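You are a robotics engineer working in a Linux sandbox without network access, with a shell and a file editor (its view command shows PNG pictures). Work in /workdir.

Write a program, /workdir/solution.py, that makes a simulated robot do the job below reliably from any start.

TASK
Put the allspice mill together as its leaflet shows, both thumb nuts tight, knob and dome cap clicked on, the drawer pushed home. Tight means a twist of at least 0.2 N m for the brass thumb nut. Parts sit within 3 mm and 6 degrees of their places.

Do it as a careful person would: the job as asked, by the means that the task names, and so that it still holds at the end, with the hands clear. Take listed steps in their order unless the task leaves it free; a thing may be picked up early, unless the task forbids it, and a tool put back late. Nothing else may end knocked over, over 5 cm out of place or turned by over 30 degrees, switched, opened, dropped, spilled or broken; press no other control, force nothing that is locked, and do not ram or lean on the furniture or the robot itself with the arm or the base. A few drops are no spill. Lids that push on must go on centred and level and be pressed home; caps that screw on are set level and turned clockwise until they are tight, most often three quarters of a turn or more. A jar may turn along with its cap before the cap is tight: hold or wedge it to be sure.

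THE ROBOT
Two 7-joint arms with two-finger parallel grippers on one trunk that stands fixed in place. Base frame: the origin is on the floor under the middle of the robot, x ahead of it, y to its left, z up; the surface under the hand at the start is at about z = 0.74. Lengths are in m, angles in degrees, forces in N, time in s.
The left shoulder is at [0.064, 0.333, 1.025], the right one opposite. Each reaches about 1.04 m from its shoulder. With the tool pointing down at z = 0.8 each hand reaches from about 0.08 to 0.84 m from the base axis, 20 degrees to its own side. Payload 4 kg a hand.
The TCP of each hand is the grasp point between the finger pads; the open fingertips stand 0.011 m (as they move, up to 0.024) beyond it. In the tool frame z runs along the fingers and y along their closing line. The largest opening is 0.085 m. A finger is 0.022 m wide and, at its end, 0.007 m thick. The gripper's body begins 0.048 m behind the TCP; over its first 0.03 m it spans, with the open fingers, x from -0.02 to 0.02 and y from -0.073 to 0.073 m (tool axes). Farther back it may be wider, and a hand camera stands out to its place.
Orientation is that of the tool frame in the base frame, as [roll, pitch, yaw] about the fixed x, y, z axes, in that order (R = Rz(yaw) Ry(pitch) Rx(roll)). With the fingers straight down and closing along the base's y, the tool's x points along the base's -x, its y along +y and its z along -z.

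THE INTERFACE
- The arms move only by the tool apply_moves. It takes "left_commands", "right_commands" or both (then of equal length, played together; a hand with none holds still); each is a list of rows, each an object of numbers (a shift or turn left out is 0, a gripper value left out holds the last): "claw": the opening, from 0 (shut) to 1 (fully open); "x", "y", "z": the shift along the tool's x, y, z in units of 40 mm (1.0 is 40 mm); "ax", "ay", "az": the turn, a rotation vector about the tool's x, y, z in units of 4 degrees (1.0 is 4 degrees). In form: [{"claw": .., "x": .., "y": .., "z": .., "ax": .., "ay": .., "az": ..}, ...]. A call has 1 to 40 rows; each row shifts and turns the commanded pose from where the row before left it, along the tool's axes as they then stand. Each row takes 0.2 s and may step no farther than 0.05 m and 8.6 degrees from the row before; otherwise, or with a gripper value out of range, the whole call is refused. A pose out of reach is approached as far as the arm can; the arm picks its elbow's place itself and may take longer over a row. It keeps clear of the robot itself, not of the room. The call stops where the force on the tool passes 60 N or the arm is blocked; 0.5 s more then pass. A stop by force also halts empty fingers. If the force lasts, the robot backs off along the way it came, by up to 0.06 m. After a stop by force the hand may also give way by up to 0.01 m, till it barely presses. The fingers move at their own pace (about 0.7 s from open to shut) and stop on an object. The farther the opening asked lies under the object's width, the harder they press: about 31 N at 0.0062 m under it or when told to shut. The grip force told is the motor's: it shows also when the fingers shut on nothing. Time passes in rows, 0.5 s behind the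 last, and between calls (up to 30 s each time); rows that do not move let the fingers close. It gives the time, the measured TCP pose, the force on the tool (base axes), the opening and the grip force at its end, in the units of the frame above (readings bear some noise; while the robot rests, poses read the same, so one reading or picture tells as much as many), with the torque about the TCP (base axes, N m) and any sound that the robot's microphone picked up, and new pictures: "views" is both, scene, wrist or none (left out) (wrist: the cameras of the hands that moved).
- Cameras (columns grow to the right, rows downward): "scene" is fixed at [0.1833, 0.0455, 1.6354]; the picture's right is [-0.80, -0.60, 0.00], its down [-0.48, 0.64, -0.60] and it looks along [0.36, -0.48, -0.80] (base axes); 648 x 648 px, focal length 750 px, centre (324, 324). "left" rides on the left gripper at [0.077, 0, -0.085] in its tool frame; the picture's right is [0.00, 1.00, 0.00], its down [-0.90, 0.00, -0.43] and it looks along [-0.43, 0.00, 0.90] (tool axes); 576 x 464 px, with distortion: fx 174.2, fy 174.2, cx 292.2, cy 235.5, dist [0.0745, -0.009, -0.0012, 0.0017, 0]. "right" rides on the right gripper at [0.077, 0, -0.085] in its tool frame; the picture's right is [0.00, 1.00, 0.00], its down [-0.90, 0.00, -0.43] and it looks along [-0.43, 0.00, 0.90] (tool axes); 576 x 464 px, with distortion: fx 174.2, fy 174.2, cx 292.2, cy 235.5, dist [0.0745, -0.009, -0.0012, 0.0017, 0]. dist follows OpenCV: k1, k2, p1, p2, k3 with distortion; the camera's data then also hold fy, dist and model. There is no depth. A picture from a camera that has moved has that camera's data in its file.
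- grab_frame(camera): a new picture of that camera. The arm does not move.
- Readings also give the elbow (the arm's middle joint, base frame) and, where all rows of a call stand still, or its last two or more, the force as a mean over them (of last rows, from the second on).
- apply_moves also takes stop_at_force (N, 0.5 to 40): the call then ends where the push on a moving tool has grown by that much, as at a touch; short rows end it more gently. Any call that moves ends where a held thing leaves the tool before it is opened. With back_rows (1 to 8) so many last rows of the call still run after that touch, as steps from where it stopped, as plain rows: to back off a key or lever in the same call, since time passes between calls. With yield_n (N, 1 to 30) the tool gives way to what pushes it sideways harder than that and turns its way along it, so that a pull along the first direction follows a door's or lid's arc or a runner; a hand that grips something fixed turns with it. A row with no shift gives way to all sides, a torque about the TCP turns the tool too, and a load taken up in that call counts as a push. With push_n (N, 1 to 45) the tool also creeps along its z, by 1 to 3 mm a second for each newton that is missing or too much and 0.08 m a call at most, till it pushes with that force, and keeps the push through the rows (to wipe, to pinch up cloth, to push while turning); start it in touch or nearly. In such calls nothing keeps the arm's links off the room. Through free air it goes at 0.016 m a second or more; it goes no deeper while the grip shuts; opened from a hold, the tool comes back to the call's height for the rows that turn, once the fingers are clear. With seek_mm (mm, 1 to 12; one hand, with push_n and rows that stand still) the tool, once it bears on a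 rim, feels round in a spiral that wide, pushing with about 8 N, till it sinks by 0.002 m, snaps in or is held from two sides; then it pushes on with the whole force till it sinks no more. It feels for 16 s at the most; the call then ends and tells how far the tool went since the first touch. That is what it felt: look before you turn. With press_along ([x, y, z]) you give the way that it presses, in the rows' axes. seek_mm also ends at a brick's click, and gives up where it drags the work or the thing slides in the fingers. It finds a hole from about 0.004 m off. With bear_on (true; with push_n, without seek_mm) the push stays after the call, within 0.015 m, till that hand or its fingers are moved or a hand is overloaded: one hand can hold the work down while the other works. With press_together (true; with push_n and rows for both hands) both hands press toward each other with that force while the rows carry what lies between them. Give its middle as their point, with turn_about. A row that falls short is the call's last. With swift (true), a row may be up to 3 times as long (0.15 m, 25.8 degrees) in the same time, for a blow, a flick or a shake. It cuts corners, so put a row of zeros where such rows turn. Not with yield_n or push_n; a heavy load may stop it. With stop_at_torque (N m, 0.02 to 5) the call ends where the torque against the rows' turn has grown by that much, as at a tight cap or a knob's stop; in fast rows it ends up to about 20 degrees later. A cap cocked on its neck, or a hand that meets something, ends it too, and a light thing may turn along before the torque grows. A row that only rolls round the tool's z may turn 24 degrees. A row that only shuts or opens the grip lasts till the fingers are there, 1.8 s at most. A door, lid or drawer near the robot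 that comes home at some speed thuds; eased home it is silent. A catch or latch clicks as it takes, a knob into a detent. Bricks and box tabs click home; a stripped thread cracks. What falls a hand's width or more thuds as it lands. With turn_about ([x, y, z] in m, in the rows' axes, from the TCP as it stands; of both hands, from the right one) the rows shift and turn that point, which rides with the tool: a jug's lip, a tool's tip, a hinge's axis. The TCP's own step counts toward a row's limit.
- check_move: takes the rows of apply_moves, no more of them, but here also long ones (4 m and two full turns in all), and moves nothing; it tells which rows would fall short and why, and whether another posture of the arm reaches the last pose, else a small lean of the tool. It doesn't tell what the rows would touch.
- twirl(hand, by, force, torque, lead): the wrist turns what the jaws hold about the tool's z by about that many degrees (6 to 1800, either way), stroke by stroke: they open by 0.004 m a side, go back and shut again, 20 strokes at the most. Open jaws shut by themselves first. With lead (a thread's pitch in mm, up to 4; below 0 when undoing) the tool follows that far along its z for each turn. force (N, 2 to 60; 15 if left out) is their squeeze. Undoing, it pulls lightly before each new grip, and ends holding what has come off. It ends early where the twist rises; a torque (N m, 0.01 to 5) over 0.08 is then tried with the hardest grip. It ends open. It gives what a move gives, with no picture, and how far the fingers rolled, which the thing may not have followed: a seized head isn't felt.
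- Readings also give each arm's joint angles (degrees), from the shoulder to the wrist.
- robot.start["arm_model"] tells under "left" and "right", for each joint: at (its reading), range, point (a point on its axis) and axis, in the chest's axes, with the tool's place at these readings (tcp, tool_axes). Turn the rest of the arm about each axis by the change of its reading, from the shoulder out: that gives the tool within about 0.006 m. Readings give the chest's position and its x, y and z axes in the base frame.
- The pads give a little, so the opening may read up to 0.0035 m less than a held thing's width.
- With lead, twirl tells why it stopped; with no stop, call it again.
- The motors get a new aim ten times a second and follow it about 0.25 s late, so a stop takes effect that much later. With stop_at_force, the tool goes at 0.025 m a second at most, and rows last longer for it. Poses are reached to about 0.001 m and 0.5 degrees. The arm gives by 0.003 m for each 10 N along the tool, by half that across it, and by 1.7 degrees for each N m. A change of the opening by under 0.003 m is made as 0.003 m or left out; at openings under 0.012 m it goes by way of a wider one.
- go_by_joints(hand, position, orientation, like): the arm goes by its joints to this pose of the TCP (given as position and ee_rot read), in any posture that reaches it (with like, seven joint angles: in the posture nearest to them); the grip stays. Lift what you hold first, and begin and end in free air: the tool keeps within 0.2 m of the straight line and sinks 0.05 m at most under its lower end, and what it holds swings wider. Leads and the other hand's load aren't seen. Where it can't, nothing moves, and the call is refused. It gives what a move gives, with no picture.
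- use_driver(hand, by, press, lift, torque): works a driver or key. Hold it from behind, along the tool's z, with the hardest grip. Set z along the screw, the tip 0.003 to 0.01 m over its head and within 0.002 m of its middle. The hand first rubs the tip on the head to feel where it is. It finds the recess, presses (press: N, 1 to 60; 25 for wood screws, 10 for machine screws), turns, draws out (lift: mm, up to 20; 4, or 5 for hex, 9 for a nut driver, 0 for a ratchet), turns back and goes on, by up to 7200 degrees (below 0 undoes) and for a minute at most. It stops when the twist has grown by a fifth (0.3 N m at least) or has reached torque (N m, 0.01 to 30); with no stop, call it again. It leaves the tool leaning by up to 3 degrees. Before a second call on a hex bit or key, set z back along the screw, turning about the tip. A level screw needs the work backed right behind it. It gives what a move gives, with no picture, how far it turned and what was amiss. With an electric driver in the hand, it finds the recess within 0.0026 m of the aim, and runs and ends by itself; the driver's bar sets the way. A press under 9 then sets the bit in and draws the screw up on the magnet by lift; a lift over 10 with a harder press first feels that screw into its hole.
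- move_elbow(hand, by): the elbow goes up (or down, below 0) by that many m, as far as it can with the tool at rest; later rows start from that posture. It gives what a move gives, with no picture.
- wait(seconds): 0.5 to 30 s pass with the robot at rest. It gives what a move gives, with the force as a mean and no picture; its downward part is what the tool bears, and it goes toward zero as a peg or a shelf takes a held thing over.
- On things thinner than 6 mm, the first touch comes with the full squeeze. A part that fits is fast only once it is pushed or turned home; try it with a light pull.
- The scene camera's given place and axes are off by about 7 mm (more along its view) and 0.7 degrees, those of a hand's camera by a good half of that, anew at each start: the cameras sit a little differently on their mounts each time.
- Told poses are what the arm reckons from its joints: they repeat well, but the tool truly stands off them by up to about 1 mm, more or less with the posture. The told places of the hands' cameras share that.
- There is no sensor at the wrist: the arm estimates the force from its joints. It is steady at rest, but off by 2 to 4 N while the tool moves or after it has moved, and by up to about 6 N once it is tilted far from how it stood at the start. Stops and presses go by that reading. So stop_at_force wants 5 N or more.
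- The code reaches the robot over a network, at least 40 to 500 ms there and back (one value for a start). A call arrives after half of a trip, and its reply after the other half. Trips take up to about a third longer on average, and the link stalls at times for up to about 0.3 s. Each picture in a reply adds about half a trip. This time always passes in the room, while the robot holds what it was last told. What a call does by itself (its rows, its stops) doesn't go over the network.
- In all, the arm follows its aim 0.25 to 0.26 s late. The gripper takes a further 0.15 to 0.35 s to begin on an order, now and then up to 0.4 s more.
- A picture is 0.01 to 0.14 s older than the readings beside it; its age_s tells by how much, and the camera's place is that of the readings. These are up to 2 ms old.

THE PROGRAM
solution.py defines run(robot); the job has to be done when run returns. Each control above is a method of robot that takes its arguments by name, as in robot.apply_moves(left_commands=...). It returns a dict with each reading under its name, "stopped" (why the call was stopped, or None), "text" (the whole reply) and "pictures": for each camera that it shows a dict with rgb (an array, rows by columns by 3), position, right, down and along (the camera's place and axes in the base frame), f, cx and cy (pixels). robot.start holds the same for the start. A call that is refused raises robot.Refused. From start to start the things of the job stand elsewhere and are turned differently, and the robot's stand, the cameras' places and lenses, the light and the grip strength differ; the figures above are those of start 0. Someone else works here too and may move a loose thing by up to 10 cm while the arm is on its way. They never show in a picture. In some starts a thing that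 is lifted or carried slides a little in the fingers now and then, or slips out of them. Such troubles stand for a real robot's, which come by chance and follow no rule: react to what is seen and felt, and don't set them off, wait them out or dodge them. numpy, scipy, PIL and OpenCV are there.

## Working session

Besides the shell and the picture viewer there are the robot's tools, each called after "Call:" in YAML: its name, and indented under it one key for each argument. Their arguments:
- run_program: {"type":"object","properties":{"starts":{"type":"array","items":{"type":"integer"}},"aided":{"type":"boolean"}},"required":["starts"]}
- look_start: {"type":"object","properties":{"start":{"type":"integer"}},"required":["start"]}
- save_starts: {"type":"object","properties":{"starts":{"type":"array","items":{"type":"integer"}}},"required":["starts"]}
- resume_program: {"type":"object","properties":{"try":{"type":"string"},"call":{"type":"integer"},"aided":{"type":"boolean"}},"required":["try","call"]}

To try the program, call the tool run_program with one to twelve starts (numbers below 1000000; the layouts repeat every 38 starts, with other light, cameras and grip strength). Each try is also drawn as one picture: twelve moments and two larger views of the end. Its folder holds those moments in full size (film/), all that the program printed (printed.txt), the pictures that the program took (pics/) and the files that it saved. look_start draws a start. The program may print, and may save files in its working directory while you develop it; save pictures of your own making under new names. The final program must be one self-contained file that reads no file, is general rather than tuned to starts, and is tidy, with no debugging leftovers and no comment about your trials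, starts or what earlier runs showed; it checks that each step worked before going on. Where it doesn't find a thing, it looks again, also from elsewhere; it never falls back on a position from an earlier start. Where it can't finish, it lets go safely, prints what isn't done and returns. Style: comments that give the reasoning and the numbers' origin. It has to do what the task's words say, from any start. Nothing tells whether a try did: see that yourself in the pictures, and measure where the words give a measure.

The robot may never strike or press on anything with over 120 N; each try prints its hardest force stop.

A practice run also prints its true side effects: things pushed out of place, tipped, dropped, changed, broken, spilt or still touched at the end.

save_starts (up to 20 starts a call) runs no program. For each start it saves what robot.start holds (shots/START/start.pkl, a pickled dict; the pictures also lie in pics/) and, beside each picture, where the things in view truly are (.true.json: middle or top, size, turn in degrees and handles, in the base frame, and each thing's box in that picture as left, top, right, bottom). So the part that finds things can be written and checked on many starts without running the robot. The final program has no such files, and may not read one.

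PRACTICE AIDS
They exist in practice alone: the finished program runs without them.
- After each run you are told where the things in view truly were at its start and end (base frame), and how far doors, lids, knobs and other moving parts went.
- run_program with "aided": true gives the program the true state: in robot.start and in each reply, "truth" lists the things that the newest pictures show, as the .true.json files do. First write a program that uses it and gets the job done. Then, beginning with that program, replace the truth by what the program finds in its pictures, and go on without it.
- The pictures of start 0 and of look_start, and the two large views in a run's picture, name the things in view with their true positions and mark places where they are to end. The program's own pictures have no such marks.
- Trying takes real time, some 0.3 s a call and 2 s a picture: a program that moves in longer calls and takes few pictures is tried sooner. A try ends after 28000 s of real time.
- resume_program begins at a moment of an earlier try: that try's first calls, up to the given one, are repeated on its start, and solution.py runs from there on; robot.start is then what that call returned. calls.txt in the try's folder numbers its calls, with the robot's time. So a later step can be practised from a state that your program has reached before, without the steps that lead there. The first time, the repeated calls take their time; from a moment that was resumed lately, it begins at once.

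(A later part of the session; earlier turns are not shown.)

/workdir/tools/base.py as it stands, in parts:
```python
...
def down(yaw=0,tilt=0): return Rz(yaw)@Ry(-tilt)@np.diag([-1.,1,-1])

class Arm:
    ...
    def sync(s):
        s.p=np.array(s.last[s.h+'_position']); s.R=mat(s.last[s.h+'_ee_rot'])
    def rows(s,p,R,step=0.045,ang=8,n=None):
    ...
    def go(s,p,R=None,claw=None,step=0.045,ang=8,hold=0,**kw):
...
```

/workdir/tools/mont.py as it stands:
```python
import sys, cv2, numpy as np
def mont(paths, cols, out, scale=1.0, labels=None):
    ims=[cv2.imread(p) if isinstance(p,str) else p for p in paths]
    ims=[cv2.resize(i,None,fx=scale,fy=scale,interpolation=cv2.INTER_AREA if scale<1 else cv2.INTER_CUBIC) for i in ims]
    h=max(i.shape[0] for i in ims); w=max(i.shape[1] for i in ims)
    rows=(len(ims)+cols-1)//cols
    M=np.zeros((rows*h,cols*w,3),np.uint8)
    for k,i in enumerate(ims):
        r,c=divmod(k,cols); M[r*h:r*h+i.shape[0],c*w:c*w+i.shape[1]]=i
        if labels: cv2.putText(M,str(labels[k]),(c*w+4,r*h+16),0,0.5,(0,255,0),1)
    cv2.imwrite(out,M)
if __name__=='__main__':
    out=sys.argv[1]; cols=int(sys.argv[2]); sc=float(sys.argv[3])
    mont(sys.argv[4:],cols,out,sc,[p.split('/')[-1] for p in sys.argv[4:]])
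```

```bash
cd /workdir; ls runs; cat runs/007*/printed.txt | sed 's/ J \[[^]]*, \([-0-9.]*\)\]/ J7 \1/; s/stopped in row.*$/STOPPED/' | cut -c1-200 | grep -v '^ *| *$' | head -150
```

```text
002_start1
004_start33
005_start17
006_start15
007_start15
   truth nut [([0.662, -0.414, 0.877], -31.0, 0, [0.87, 0.884]), ([0.542, -0.288, 0.747], 59.0, 0, [0.74, 0.754])]
   truth box [([0.659, -0.362, 0.806], -88.0, 0, [0.74, 0.873])]
touch t 189.4 p [0.6614, -0.4138, 0.8947] [-179.9, -0.3, -88.3] F [-3.8, 1.2, 4.6] T [-0.21, -0.31, 0.06] w 0.026 30.3 J7 -74.4 None
     
turn t 191.5 p [0.6606, -0.4136, 0.894] [-179.9, 0.2, -153.9] F [-4.2, 2.2, 4.0] T [-0.34, -0.09, 0.1] w 0.026 30.3 J7 -117.9 None
     
back t 197.0 p [0.6614, -0.4137, 0.8927] [179.6, 0.2, 110.3] F [-0.9, 1.1, 1.6] T [-0.3, 0.04, -0.02] w 0.034 0.0 J7 90.4 None
     
turn t 202.2 p [0.6613, -0.4132, 0.8907] [-179.9, 0.1, -132.2] F [-2.0, 2.4, 1.5] T [-0.15, -0.18, -0.02] w 0.026 28.7 J7 -95.9 None
     
back t 207.1 p [0.6614, -0.4141, 0.8916] [179.9, 0.1, 110.3] F [-1.2, 1.1, 1.3] T [-0.23, -0.14, 0.02] w 0.0345 0.0 J7 89.9 None
     
turn t 212.1 p [0.6609, -0.4136, 0.8899] [-180.0, 0.1, -132.5] F [-3.9, 0.9, 0.3] T [-0.31, 0.01, 0.05] w 0.026 27.8 J7 -98.1 None
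     
back t 217.1 p [0.6616, -0.4139, 0.8911] [179.7, 0.2, 110.2] F [-1.2, 0.5, 1.3] T [-0.15, -0.16, 0.07] w 0.0347 0.0 J7 91.0 None
     
   truth nut [([0.661, -0.414, 0.873], 139.0, 0, [0.866, 0.88]), ([0.542, -0.288, 0.747], 59.0, 0, [0.74, 0.754])]
   truth box [([0.659, -0.362, 0.806], -88.0, 0, [0.74, 0.873])]
turn t 223.4 p [0.661, -0.4136, 0.8894] [-179.9, -0.1, -132.1] F [-4.0, 0.8, 0.6] T [-0.18, -0.16, 0.0] w 0.026 28.4 J7 -97.3 None
     
back t 228.4 p [0.6621, -0.4136, 0.8901] [179.7, 0.1, 110.3] F [-0.8, 2.5, 0.7] T [-0.45, -0.06, -0.07] w 0.0347 0.2 J7 89.1 None
     
turn t 233.4 p [0.6612, -0.4134, 0.888] [-179.8, 0.1, -132.3] F [-3.9, -0.3, 1.4] T [-0.04, 0.0, 0.1] w 0.0255 28.4 J7 -96.5 None
     
back t 238.4 p [0.6621, -0.4137, 0.8882] [179.8, 0.3, 110.0] F [-0.2, -0.2, 0.1] T [-0.07, 0.06, -0.02] w 0.0345 0.1 J7 90.6 None
     
turn t 243.4 p [0.661, -0.4134, 0.8869] [-179.8, 0.1, -132.6] F [-3.1, 0.3, 1.8] T [-0.16, 0.07, 0.02] w 0.0255 27.9 J7 -97.4 None
     
back t 248.5 p [0.6612, -0.4138, 0.8876] [179.6, 0.3, 110.1] F [-0.8, 2.1, 0.6] T [-0.42, -0.13, -0.04] w 0.0345 0.1 J7 91.9 None
     
   truth nut [([0.661, -0.414, 0.871], 131.0, 0, [0.864, 0.878]), ([0.542, -0.288, 0.747], 59.0, 0, [0.74, 0.754])]
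   truth box [([0.659, -0.362, 0.806], -88.0, 0, [0.74, 0.873])]
turn t 255.0 p [0.6609, -0.4137, 0.8858] [-179.9, 0.2, -132.3] F [-4.3, 1.0, 1.6] T [-0.21, -0.15, 0.06] w 0.0255 27.9 J7 -97.0 None
     
back t 260.0 p [0.6618, -0.4144, 0.8861] [179.6, 0.3, 110.2] F [-0.9, 0.7, -0.7] T [-0.16, -0.06, 0.03] w 0.0345 0.1 J7 92.1 None
     
turn t 265.0 p [0.6613, -0.4133, 0.8856] [-179.8, 0.1, -132.0] F [-5.6, 2.1, 3.0] T [-0.3, -0.17, 0.08] w 0.0253 24.3 J7 -97.0 None
     
back t 270.0 p [0.6618, -0.4138, 0.8855] [179.6, 0.3, 110.1] F [0.1, 1.8, 1.1] T [-0.33, 0.11, 0.03] w 0.034 0.1 J7 91.9 None
     
turn t 275.0 p [0.6613, -0.4134, 0.8856] [-179.8, 0.2, -132.1] F [-4.5, -0.4, 3.0] T [0.15, 0.02, 0.01] w 0.0248 24.4 J7 -96.9 None
     
back t 280.5 p [0.6617, -0.4144, 0.8836] [179.8, 0.1, 110.1] F [-1.0, 2.1, 0.4] T [-0.36, -0.12, 0.04] w 0.034 0.0 J7 92.1 None
     
   truth nut [([0.661, -0.414, 0.869], 123.0, 0, [0.862, 0.876]), ([0.542, -0.288, 0.747], 59.0, 0, [0.74, 0.754])]
   truth box [([0.659, -0.362, 0.806], -88.0, 0, [0.74, 0.873])]
   truth nut [([0.661, -0.414, 0.869], 123.0, 0, [0.862, 0.876]), ([0.542, -0.288, 0.747], 59.0, 0, [0.74, 0.754])]
   truth box [([0.659, -0.362, 0.806], -88.0, 0, [0.74, 0.873])]
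at bush t 295.2 p [0.4303, -0.2728, 0.7711] [179.9, 0.0, -89.8] F [-0.9, 1.2, 0.7] T [-0.16, -0.17, 0.08] w 0.034 0.1 J7 -119.1 None
shut t 296.9 p [0.43, -0.2732, 0.7711] [-179.9, -0.1, -89.8] F [-0.8, 1.5, 0.4] T [-0.25, -0.14, 0.09] w 0.0184 32.7 J7 -119.2 None
   truth bush [([0.658, -0.36, 0.929], -164.0, 0, [0.919, 0.939])]
   truth box [([0.659, -0.362, 0.806], -88.0, 0, [0.74, 0.873])]
pre t 304.4 p [0.6581, -0.3631, 0.9501] [-179.8, -0.3, -87.9] F [-1.6, 0.1, 1.4] T [-0.06, -0.24, -0.06] w 0.0184 33.1 J7 -93.1 None
STOP STOPPED
down t 309.9 p [0.6588, -0.3632, 0.8934] [-179.8, -0.3, -87.9] F [-2.0, 1.8, 2.1] T [-0.33, -0.28, 0.14] w 0.0184 33.1 J7 -94.6 STOPPED
   foot 0.8623 want 0.854  | STOPPED
seek t 314.7 p [0.6579, -0.3658, 0.8864] [-179.9, 0.2, -87.8] F [-0.1, 1.3, 0.6] T [-0.3, 0.01, 0.09] w 0.0184 32.9 J7 -93.8 STOPPED
      | STOPPED
   foot 0.8553
   truth bush [([0.659, -0.362, 0.864], -164.0, 0, [0.854, 0.874])]
   truth box [([0.659, -0.362, 0.806], -88.0, 0, [0.74, 0.873])]
at ring t 323.9 p [0.6894, -0.4793, 0.7661] [-180.0, 0.2, -89.9] F [-1.3, 1.8, -0.3] T [-0.35, -0.2, 0.06] w 0.0504 0.1 J7 -85.4 None
shut t 325.6 p [0.6894, -0.4793, 0.766] [-180.0, 0.2, -89.9] F [-1.5, 1.7, -0.5] T [-0.35, -0.23, 0.08] w 0.034 33.2 J7 -85.4 None
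   truth ring [([0.658, -0.362, 0.926], 61.0, 0, [0.919, 0.933])]
   truth box [([0.659, -0.362, 0.806], -88.0, 0, [0.74, 0.873])]
pre t 332.9 p [0.6588, -0.3616, 0.945] [-179.9, 0.3, -88.2] F [-0.1, 1.3, -0.8] T [-0.3, 0.02, 0.0] w 0.034 33.5 J7 -93.4 None
STOP STOPPED
down t 337.6 p [0.6589, -0.362, 0.8999] [-180.0, 0.3, -88.2] F [-0.8, 0.4, 1.8] T [-0.14, -0.02, 0.02] w 0.034 33.1 J7 -93.8 STOPPED
   foot 0.8739 want 0.874  | STOPPED
   truth ring [([0.659, -0.362, 0.881], 61.0, 0, [0.874, 0.888])]
   truth box [([0.659, -0.362, 0.806], -88.0, 0, [0.74, 0.873])]
at crank t 352.7 p [0.605, -0.6303, 0.7673] [179.9, 0.0, 94.2] F [-1.7, 0.6, 0.3] T [-0.18, -0.23, -0.04] w 0.0361 0.1 J7 95.7 None
shut t 354.3 p [0.6052, -0.6303, 0.7675] [179.9, 0.0, 94.2] F [-1.8, 0.5, 0.6] T [-0.22, -0.22, -0.03] w 0.02 34.7 J7 95.8 None
   truth crank [([0.66, -0.398, 0.93], -89.0, 0, [0.92, 0.939])]
   truth box [([0.659, -0.362, 0.806], -88.0, 0, [0.74, 0.873])]
pre t 362.9 p [0.6589, -0.3625, 0.9476] [179.9, -0.2, 92.0] F [-2.6, 1.2, -0.4] T [-0.23, -0.26, -0.05] w 0.02 34.5 J7 72.8 None
STOP STOPPED
down t 366.6 p [0.6594, -0.3627, 0.917] [179.9, -0.2, 91.9] F [-1.6, 1.2, 0.7] T [-0.19, -0.08, 0.03] w 0.02 34.9 J7 71.7 STOPPED
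   foot 0.8895000000000001 want 0.888  | STOPPED
   truth crank [([0.66, -0.399, 0.896], -89.0, 5, [0.883, 0.91])]
   truth box [([0.659, -0.362, 0.806], -88.0, 0, [0.74, 0.873])]
at knob t 380.6 p [0.5317, -0.4473, 0.7729] [-179.7, -0.1, -90.1] F [-1.0, 1.8, 2.1] T [-0.38, -0.06, -0.01] w 0.0416 0.0 J7 -88.5 None
shut t 382.1 p [0.5318, -0.4474, 0.773] [-179.7, -0.1, -90.1] F [-1.0, 1.6, 2.0] T [-0.36, -0.04, -0.02] w 0.0248 33.2 J7 -88.5 None
   truth knob [([0.661, -0.435, 0.927], 175.0, 0, [0.913, 0.941])]
   truth box [([0.659, -0.362, 0.806], -88.0, 0, [0.74, 0.873])]
pre t 389.8 p [0.6607, -0.4354, 0.9462] [-179.9, 0.0, -87.8] F [-2.2, 0.2, 0.6] T [-0.21, -0.31, 0.08] w 0.0248 33.0 J7 -84.2 None
down t 392.6 p [0.6609, -0.4359, 0.9242] [-179.8, 0.1, -87.9] F [-1.3, 0.0, 1.5] T [-0.13, -0.19, 0.05] w 0.0248 32.8 J7 -84.3 None
   foot 0.8912 want 0.893 
push t 394.5 p [0.6611, -0.4376, 0.9196] [-179.7, -0.1, -87.9] F [-1.5, -1.5, 5.9] T [-0.31, -0.11, 0.06] w 0.0248 32.2 J7 -84.4 None
     
   foot 0.8865999999999999
push t 396.5 p [0.6622, -0.4385, 0.9142] [-179.3, -0.4, -87.9] F [-1.7, -1.5, 10.5] T [-0.48, -0.33, 0.11] w 0.0244 32.1 J7 -84.4 None
     
   foot 0.8812
push t 398.4 p [0.6638, -0.4387, 0.9101] [-178.9, -0.5, -87.9] F [-0.6, -1.6, 23.7] T [-0.37, 0.21, 0.09] w 0.0239 31.7 J7 -84.4 None
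      | heard: snap
   foot 0.8771
   truth knob [([0.664, -0.438, 0.901], 167.0, 7, [0.886, 0.917])]
   truth box [([0.659, -0.362, 0.806], -88.0, 0, [0.74, 0.873])]
at cap t 408.2 p [0.5981, -0.4857, 0.7682] [179.9, 0.0, -90.1] F [-1.9, 0.6, 0.2] T [-0.23, -0.2, 0.03] w 0.0352 0.1 J7 -83.2 None
shut t 409.9 p [0.5982, -0.4857, 0.7683] [179.9, 0.0, -90.1] F [-1.7, 0.5, 0.6] T [-0.23, -0.18, 0.02] w 0.0177 29.1 J7 -83.2 None
   truth cap [([0.659, -0.362, 0.929], -81.0, 0, [0.92, 0.938])]
   truth box [([0.659, -0.362, 0.806], -88.0, 0, [0.74, 0.873])]
pre t 416.1 p [0.6592, -0.3618, 0.9479] [-179.9, 0.0, -88.3] F [-1.2, 0.8, 0.4] T [-0.14, -0.18, 0.0] w 0.0177 29.1 J7 -91.4 None
STOP STOPPED
down t 418.2 p [0.66, -0.3611, 0.9431] [-179.9, 0.0, -88.3] F [-2.0, 1.2, 2.1] T [-0.31, -0.21, 0.19] w 0.0177 29.5 J7 -91.4 STOPPED
   foot 0.9148000000000001 want 0.901  | STOPPED
push t 420.2 p [0.6602, -0.3613, 0.9427] [-179.6, -0.1, -88.3] F [-1.5, 1.8, 8.4] T [-0.3, -0.16, -0.08] w 0.0177 29.5 J7 -91.4 None
     
   foot 0.9144
push t 422.0 p [0.66, -0.3618, 0.9318] [-179.7, 0.0, -88.3] F [-3.8, 1.9, 12.2] T [-0.33, 0.01, 0.08] w 0.0177 29.5 J7 -91.4 None
      | heard: snap
   foot 0.9035
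push t 423.9 p [0.6611, -0.3618, 0.9304] [-179.0, -0.1, -88.3] F [-4.3, 1.8, 23.9] T [-0.37, 0.04, 0.06] w 0.0179 29.7 J7 -91.4 None
     
   foot 0.9021
   truth cap [([0.66, -0.365, 0.913], -82.0, 2, [0.904, 0.922])]
   truth box [([0.659, -0.362, 0.806], -88.0, 0, [0.74, 0.873])]
at drawer t 437.9 p [0.4323, -0.3991, 0.7755] [-179.7, 0.1, 96.0] F [-2.4, 1.6, -0.1] T [-0.25, -0.25, 0.0] w 0.0741 0.0 J7 58.2 None
shut t 439.4 p [0.4325, -0.399, 0.776] [-179.8, 0.2, 96.0] F [-1.7, 1.4, 0.5] T [-0.22, -0.17, -0.01] w 0.058 32.6 J7 58.1 None
   truth drawer [([0.532, -0.366, 0.772], -87.0, 1, [0.751, 0.792])]
   truth box [([0.659, -0.362, 0.806], -88.0, 0, [0.74, 0.873])]
STOP STOPPED
in t 456.0 p [0.5007, -0.3671, 0.7876] [179.9, -0.8, -178.3] F [-1.9, 0.5, -1.0] T [-0.21, -0.17, 0.04] w 0.058 32.0 J7 -159.2 STOPPED
 | STOPPED
   truth drawer [([0.536, -0.365, 0.772], -86.0, 0, [0.752, 0.793])]
   truth box [([0.659, -0.362, 0.806], -88.0, 0, [0.74, 0.873])]
   truth drawer [([0.534, -0.367, 0.76], -85.0, 0, [0.74, 0.78])]
   truth box [([0.659, -0.362, 0.806], -88.0, 0, [0.74, 0.873])]
STOP STOPPED
in t 468.8 p [0.472, -0.3679, 0.7794] [179.7, -0.6, -177.9] F [-1.9, 2.8, -0.2] T [-0.45, -0.07, -0.09] w 0.0 26.1 J7 -156.0 STOPPED
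 | STOPPED
   truth drawer [([0.535, -0.367, 0.76], -86.0, 0, [0.74, 0.781])]
   truth box [([0.659, -0.362, 0.806], -88.0, 0, [0.74, 0.873])]
   truth drawer [([0.535, -0.367, 0.76], -86.0, 0, [0.74, 0.78])]
   truth box [([0.659, -0.362, 0.806], -88.0, 0, [0.74, 0.873])]
```

```bash
cd /workdir; python3 - <<'E'
import sys; sys.path.insert(0,'tools')
from mont import mont
import cv2,pickle
log=pickle.load(open('runs/006_start15/log.pkl','rb'))+pickle.load(open('runs/007_start15/log.pkl','rb'))
sel=[i for i,(t,r) in enumerate(log) if t.startswith('pre')]
sel+= [i for i,(t,r) in enumerate(log) if t in('done hopper','done crank','done knob','done cap','in')][:5]
ims=[log[i][1]['pictures']['right']['rgb'][::-1,::-1,::-1][90:330,168:408].copy() for i in sel]
mont(ims,4,'tmp/a.png',1.8,labels=[log[i][0] for i in sel])
E
```

```text
(no output)
```

View /workdir/tmp/a.png

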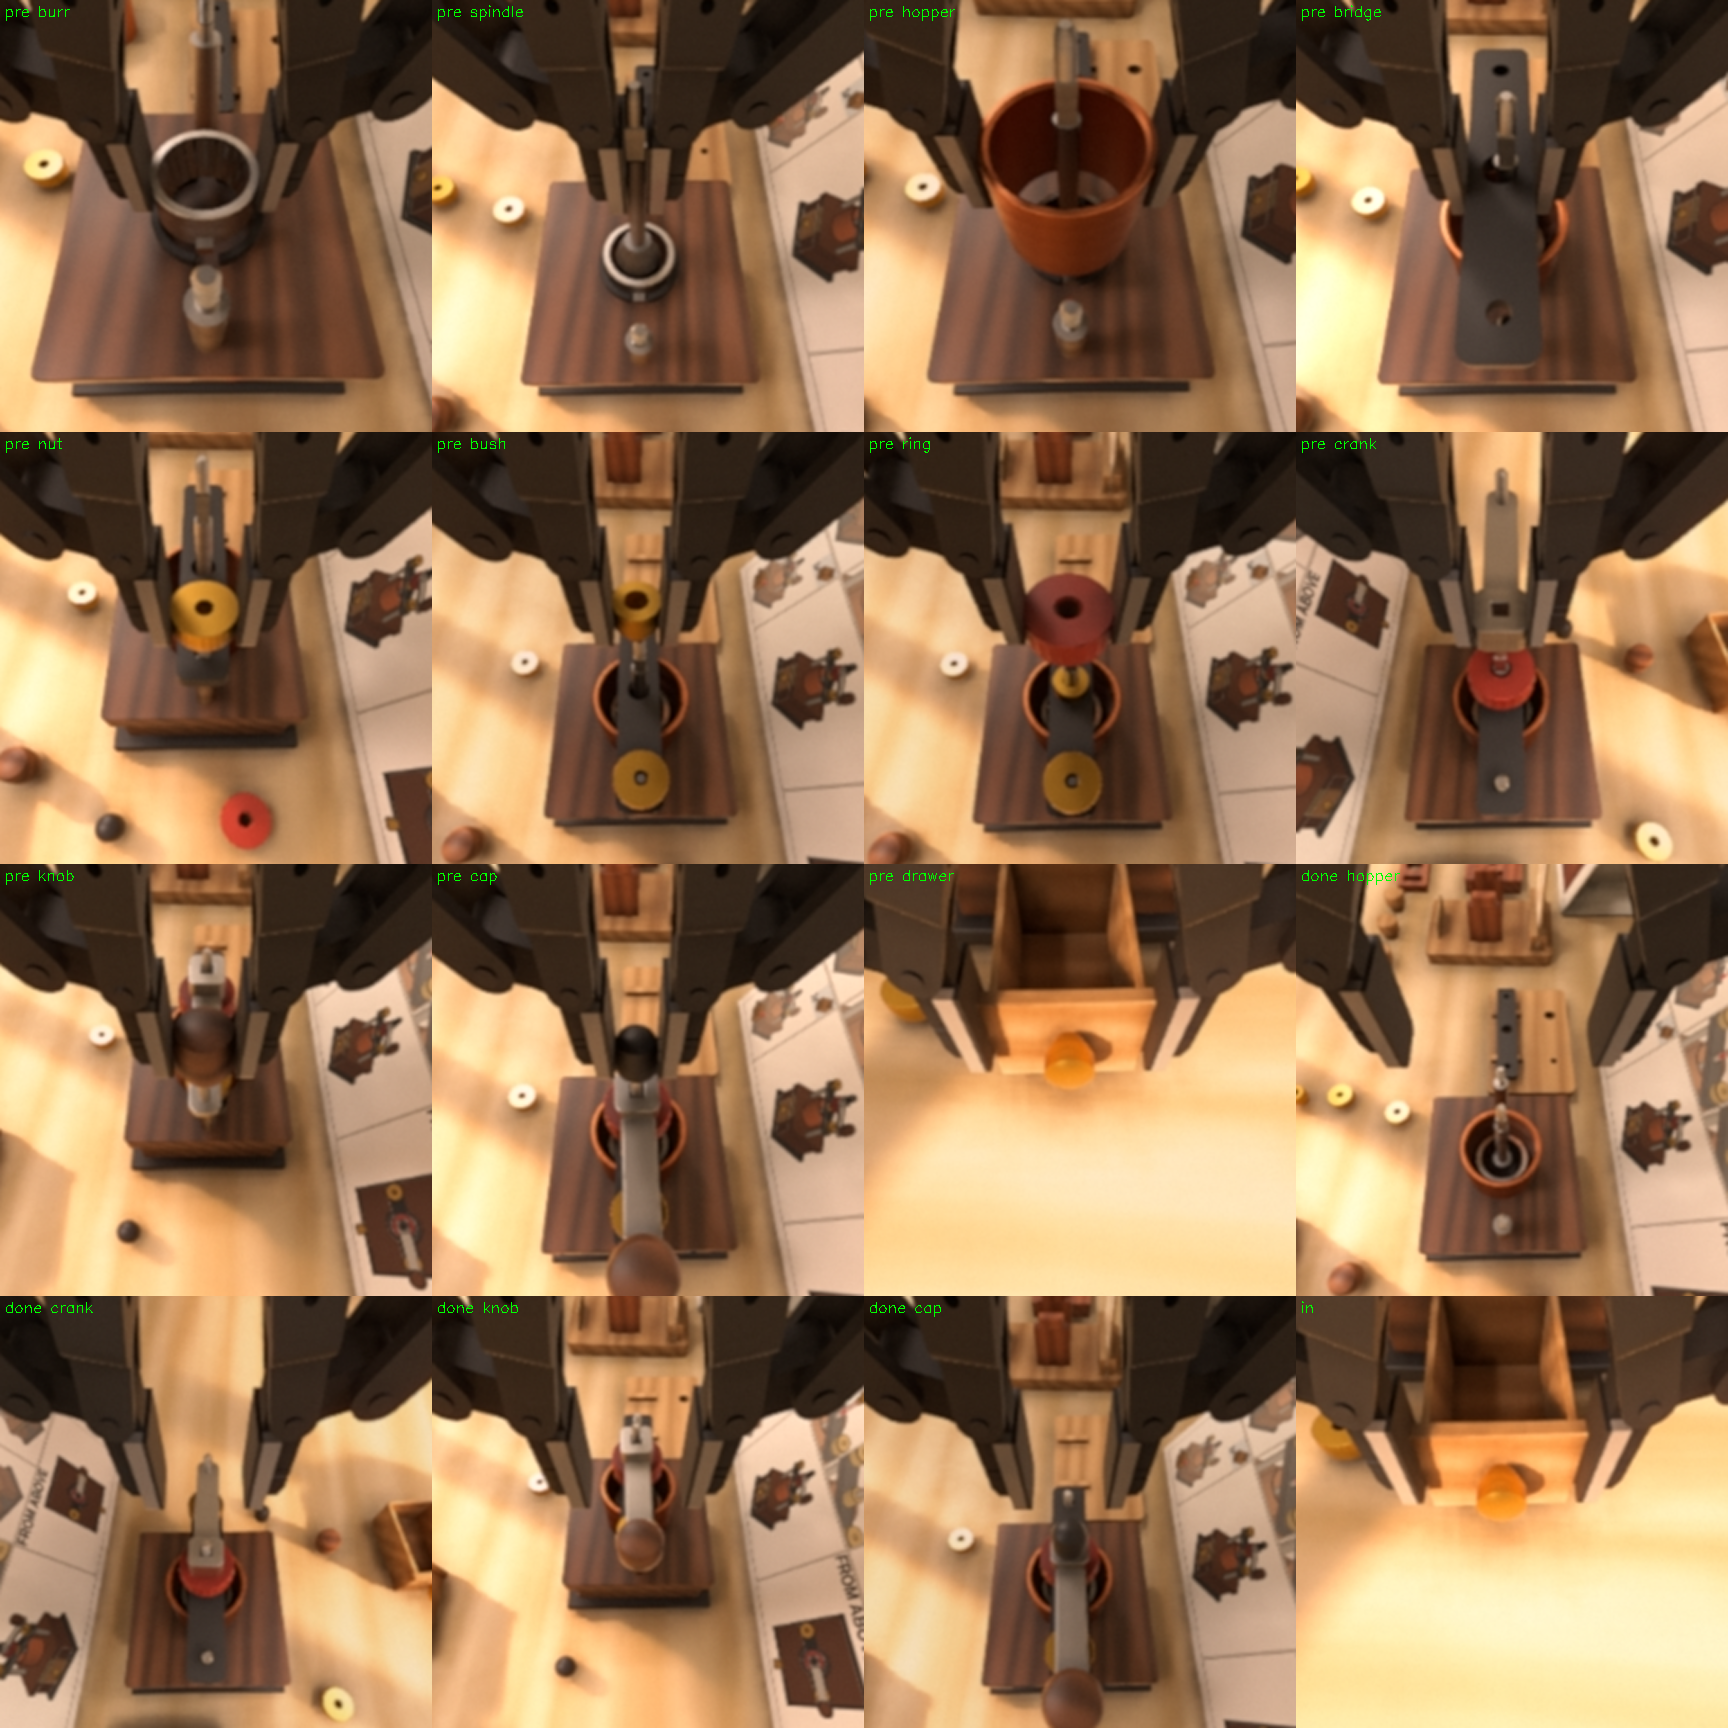

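```bash
cd /workdir
cat tools/base.py > solution.py; cat >> solution.py <<'E'
def run(robot):
    a=Arm(robot); l=Arm(robot,'left')
    log=[('start',{k:v for k,v in robot.start.items() if k!='text'})]
    T={}
    def upd(r):
        S={}
        for t in r.get('truth') or []: S.setdefault(t['name'],[]).append(t)
        T.update(S)
    upd(robot.start)
    def shot(p,R,tag,claw=None):
        r=a.go(p,R,views='wrist',claw=claw); upd(r); log.append((tag,{k:v for k,v in r.items() if k!='text'})); a.sync()
    rr=a.rows([0.42,-0.68,0.99],down(90)); n=len(rr)
    r=robot.apply_moves(right_commands=rr,left_commands=l.rows([0.35,0.3,1.12],down(0),n=n),views='wrist'); a.last=r; a.sync(); upd(r)
    log.append(('survey',{k:v for k,v in r.items() if k!='text'}))
    for p in ((0.42,-0.40),(0.45,-0.12),(0.66,-0.15),(0.67,-0.40),(0.62,-0.65)): shot([*p,0.99],down(90),'survey')
    shot([0.70,-0.5,0.98],down(170,-25),'extra')
    shot([0.70,-0.2,0.98],down(190,-25),'extra')
    shot([0.55,-0.3,0.96],down(260),'extra')
    b=np.array(T['walnut mill box'][0]['centre']); sp=np.array(T['burr spindle'][0]['centre'])
    rng=np.random.default_rng(int(robot.start['right_position'][0]*1e4))
    names=['ring burr','copper hopper','iron bridge','brass bush','red grind ring','steel crank','catch drawer','brass thumb nut','black dome cap','walnut crank knob','walnut mill box']
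    yaw=260; k=0
    for n in rng.permutation(names):
        c=np.array(T[n][0]['centre'])
        if np.hypot(c[0]-0.06,c[1]+0.33)>0.69: continue
        near=min(np.linalg.norm((c-b)[:2]),np.linalg.norm((c-sp)[:2])+0.05)<0.17 or c[1]>-0.13
        yaw-=rng.uniform(0,60)
        if a.p[2]<0.9: a.go([a.p[0],a.p[1],0.91])
        a.go([c[0],c[1],0.91],down(yaw))
        shot([c[0],c[1],0.905 if near else c[2]+0.08],down(yaw),n,claw=None)
        k+=1
        if k==3: break
    pickle.dump(log,open('log.pkl','wb'))
E
```

```text
(no output)
```

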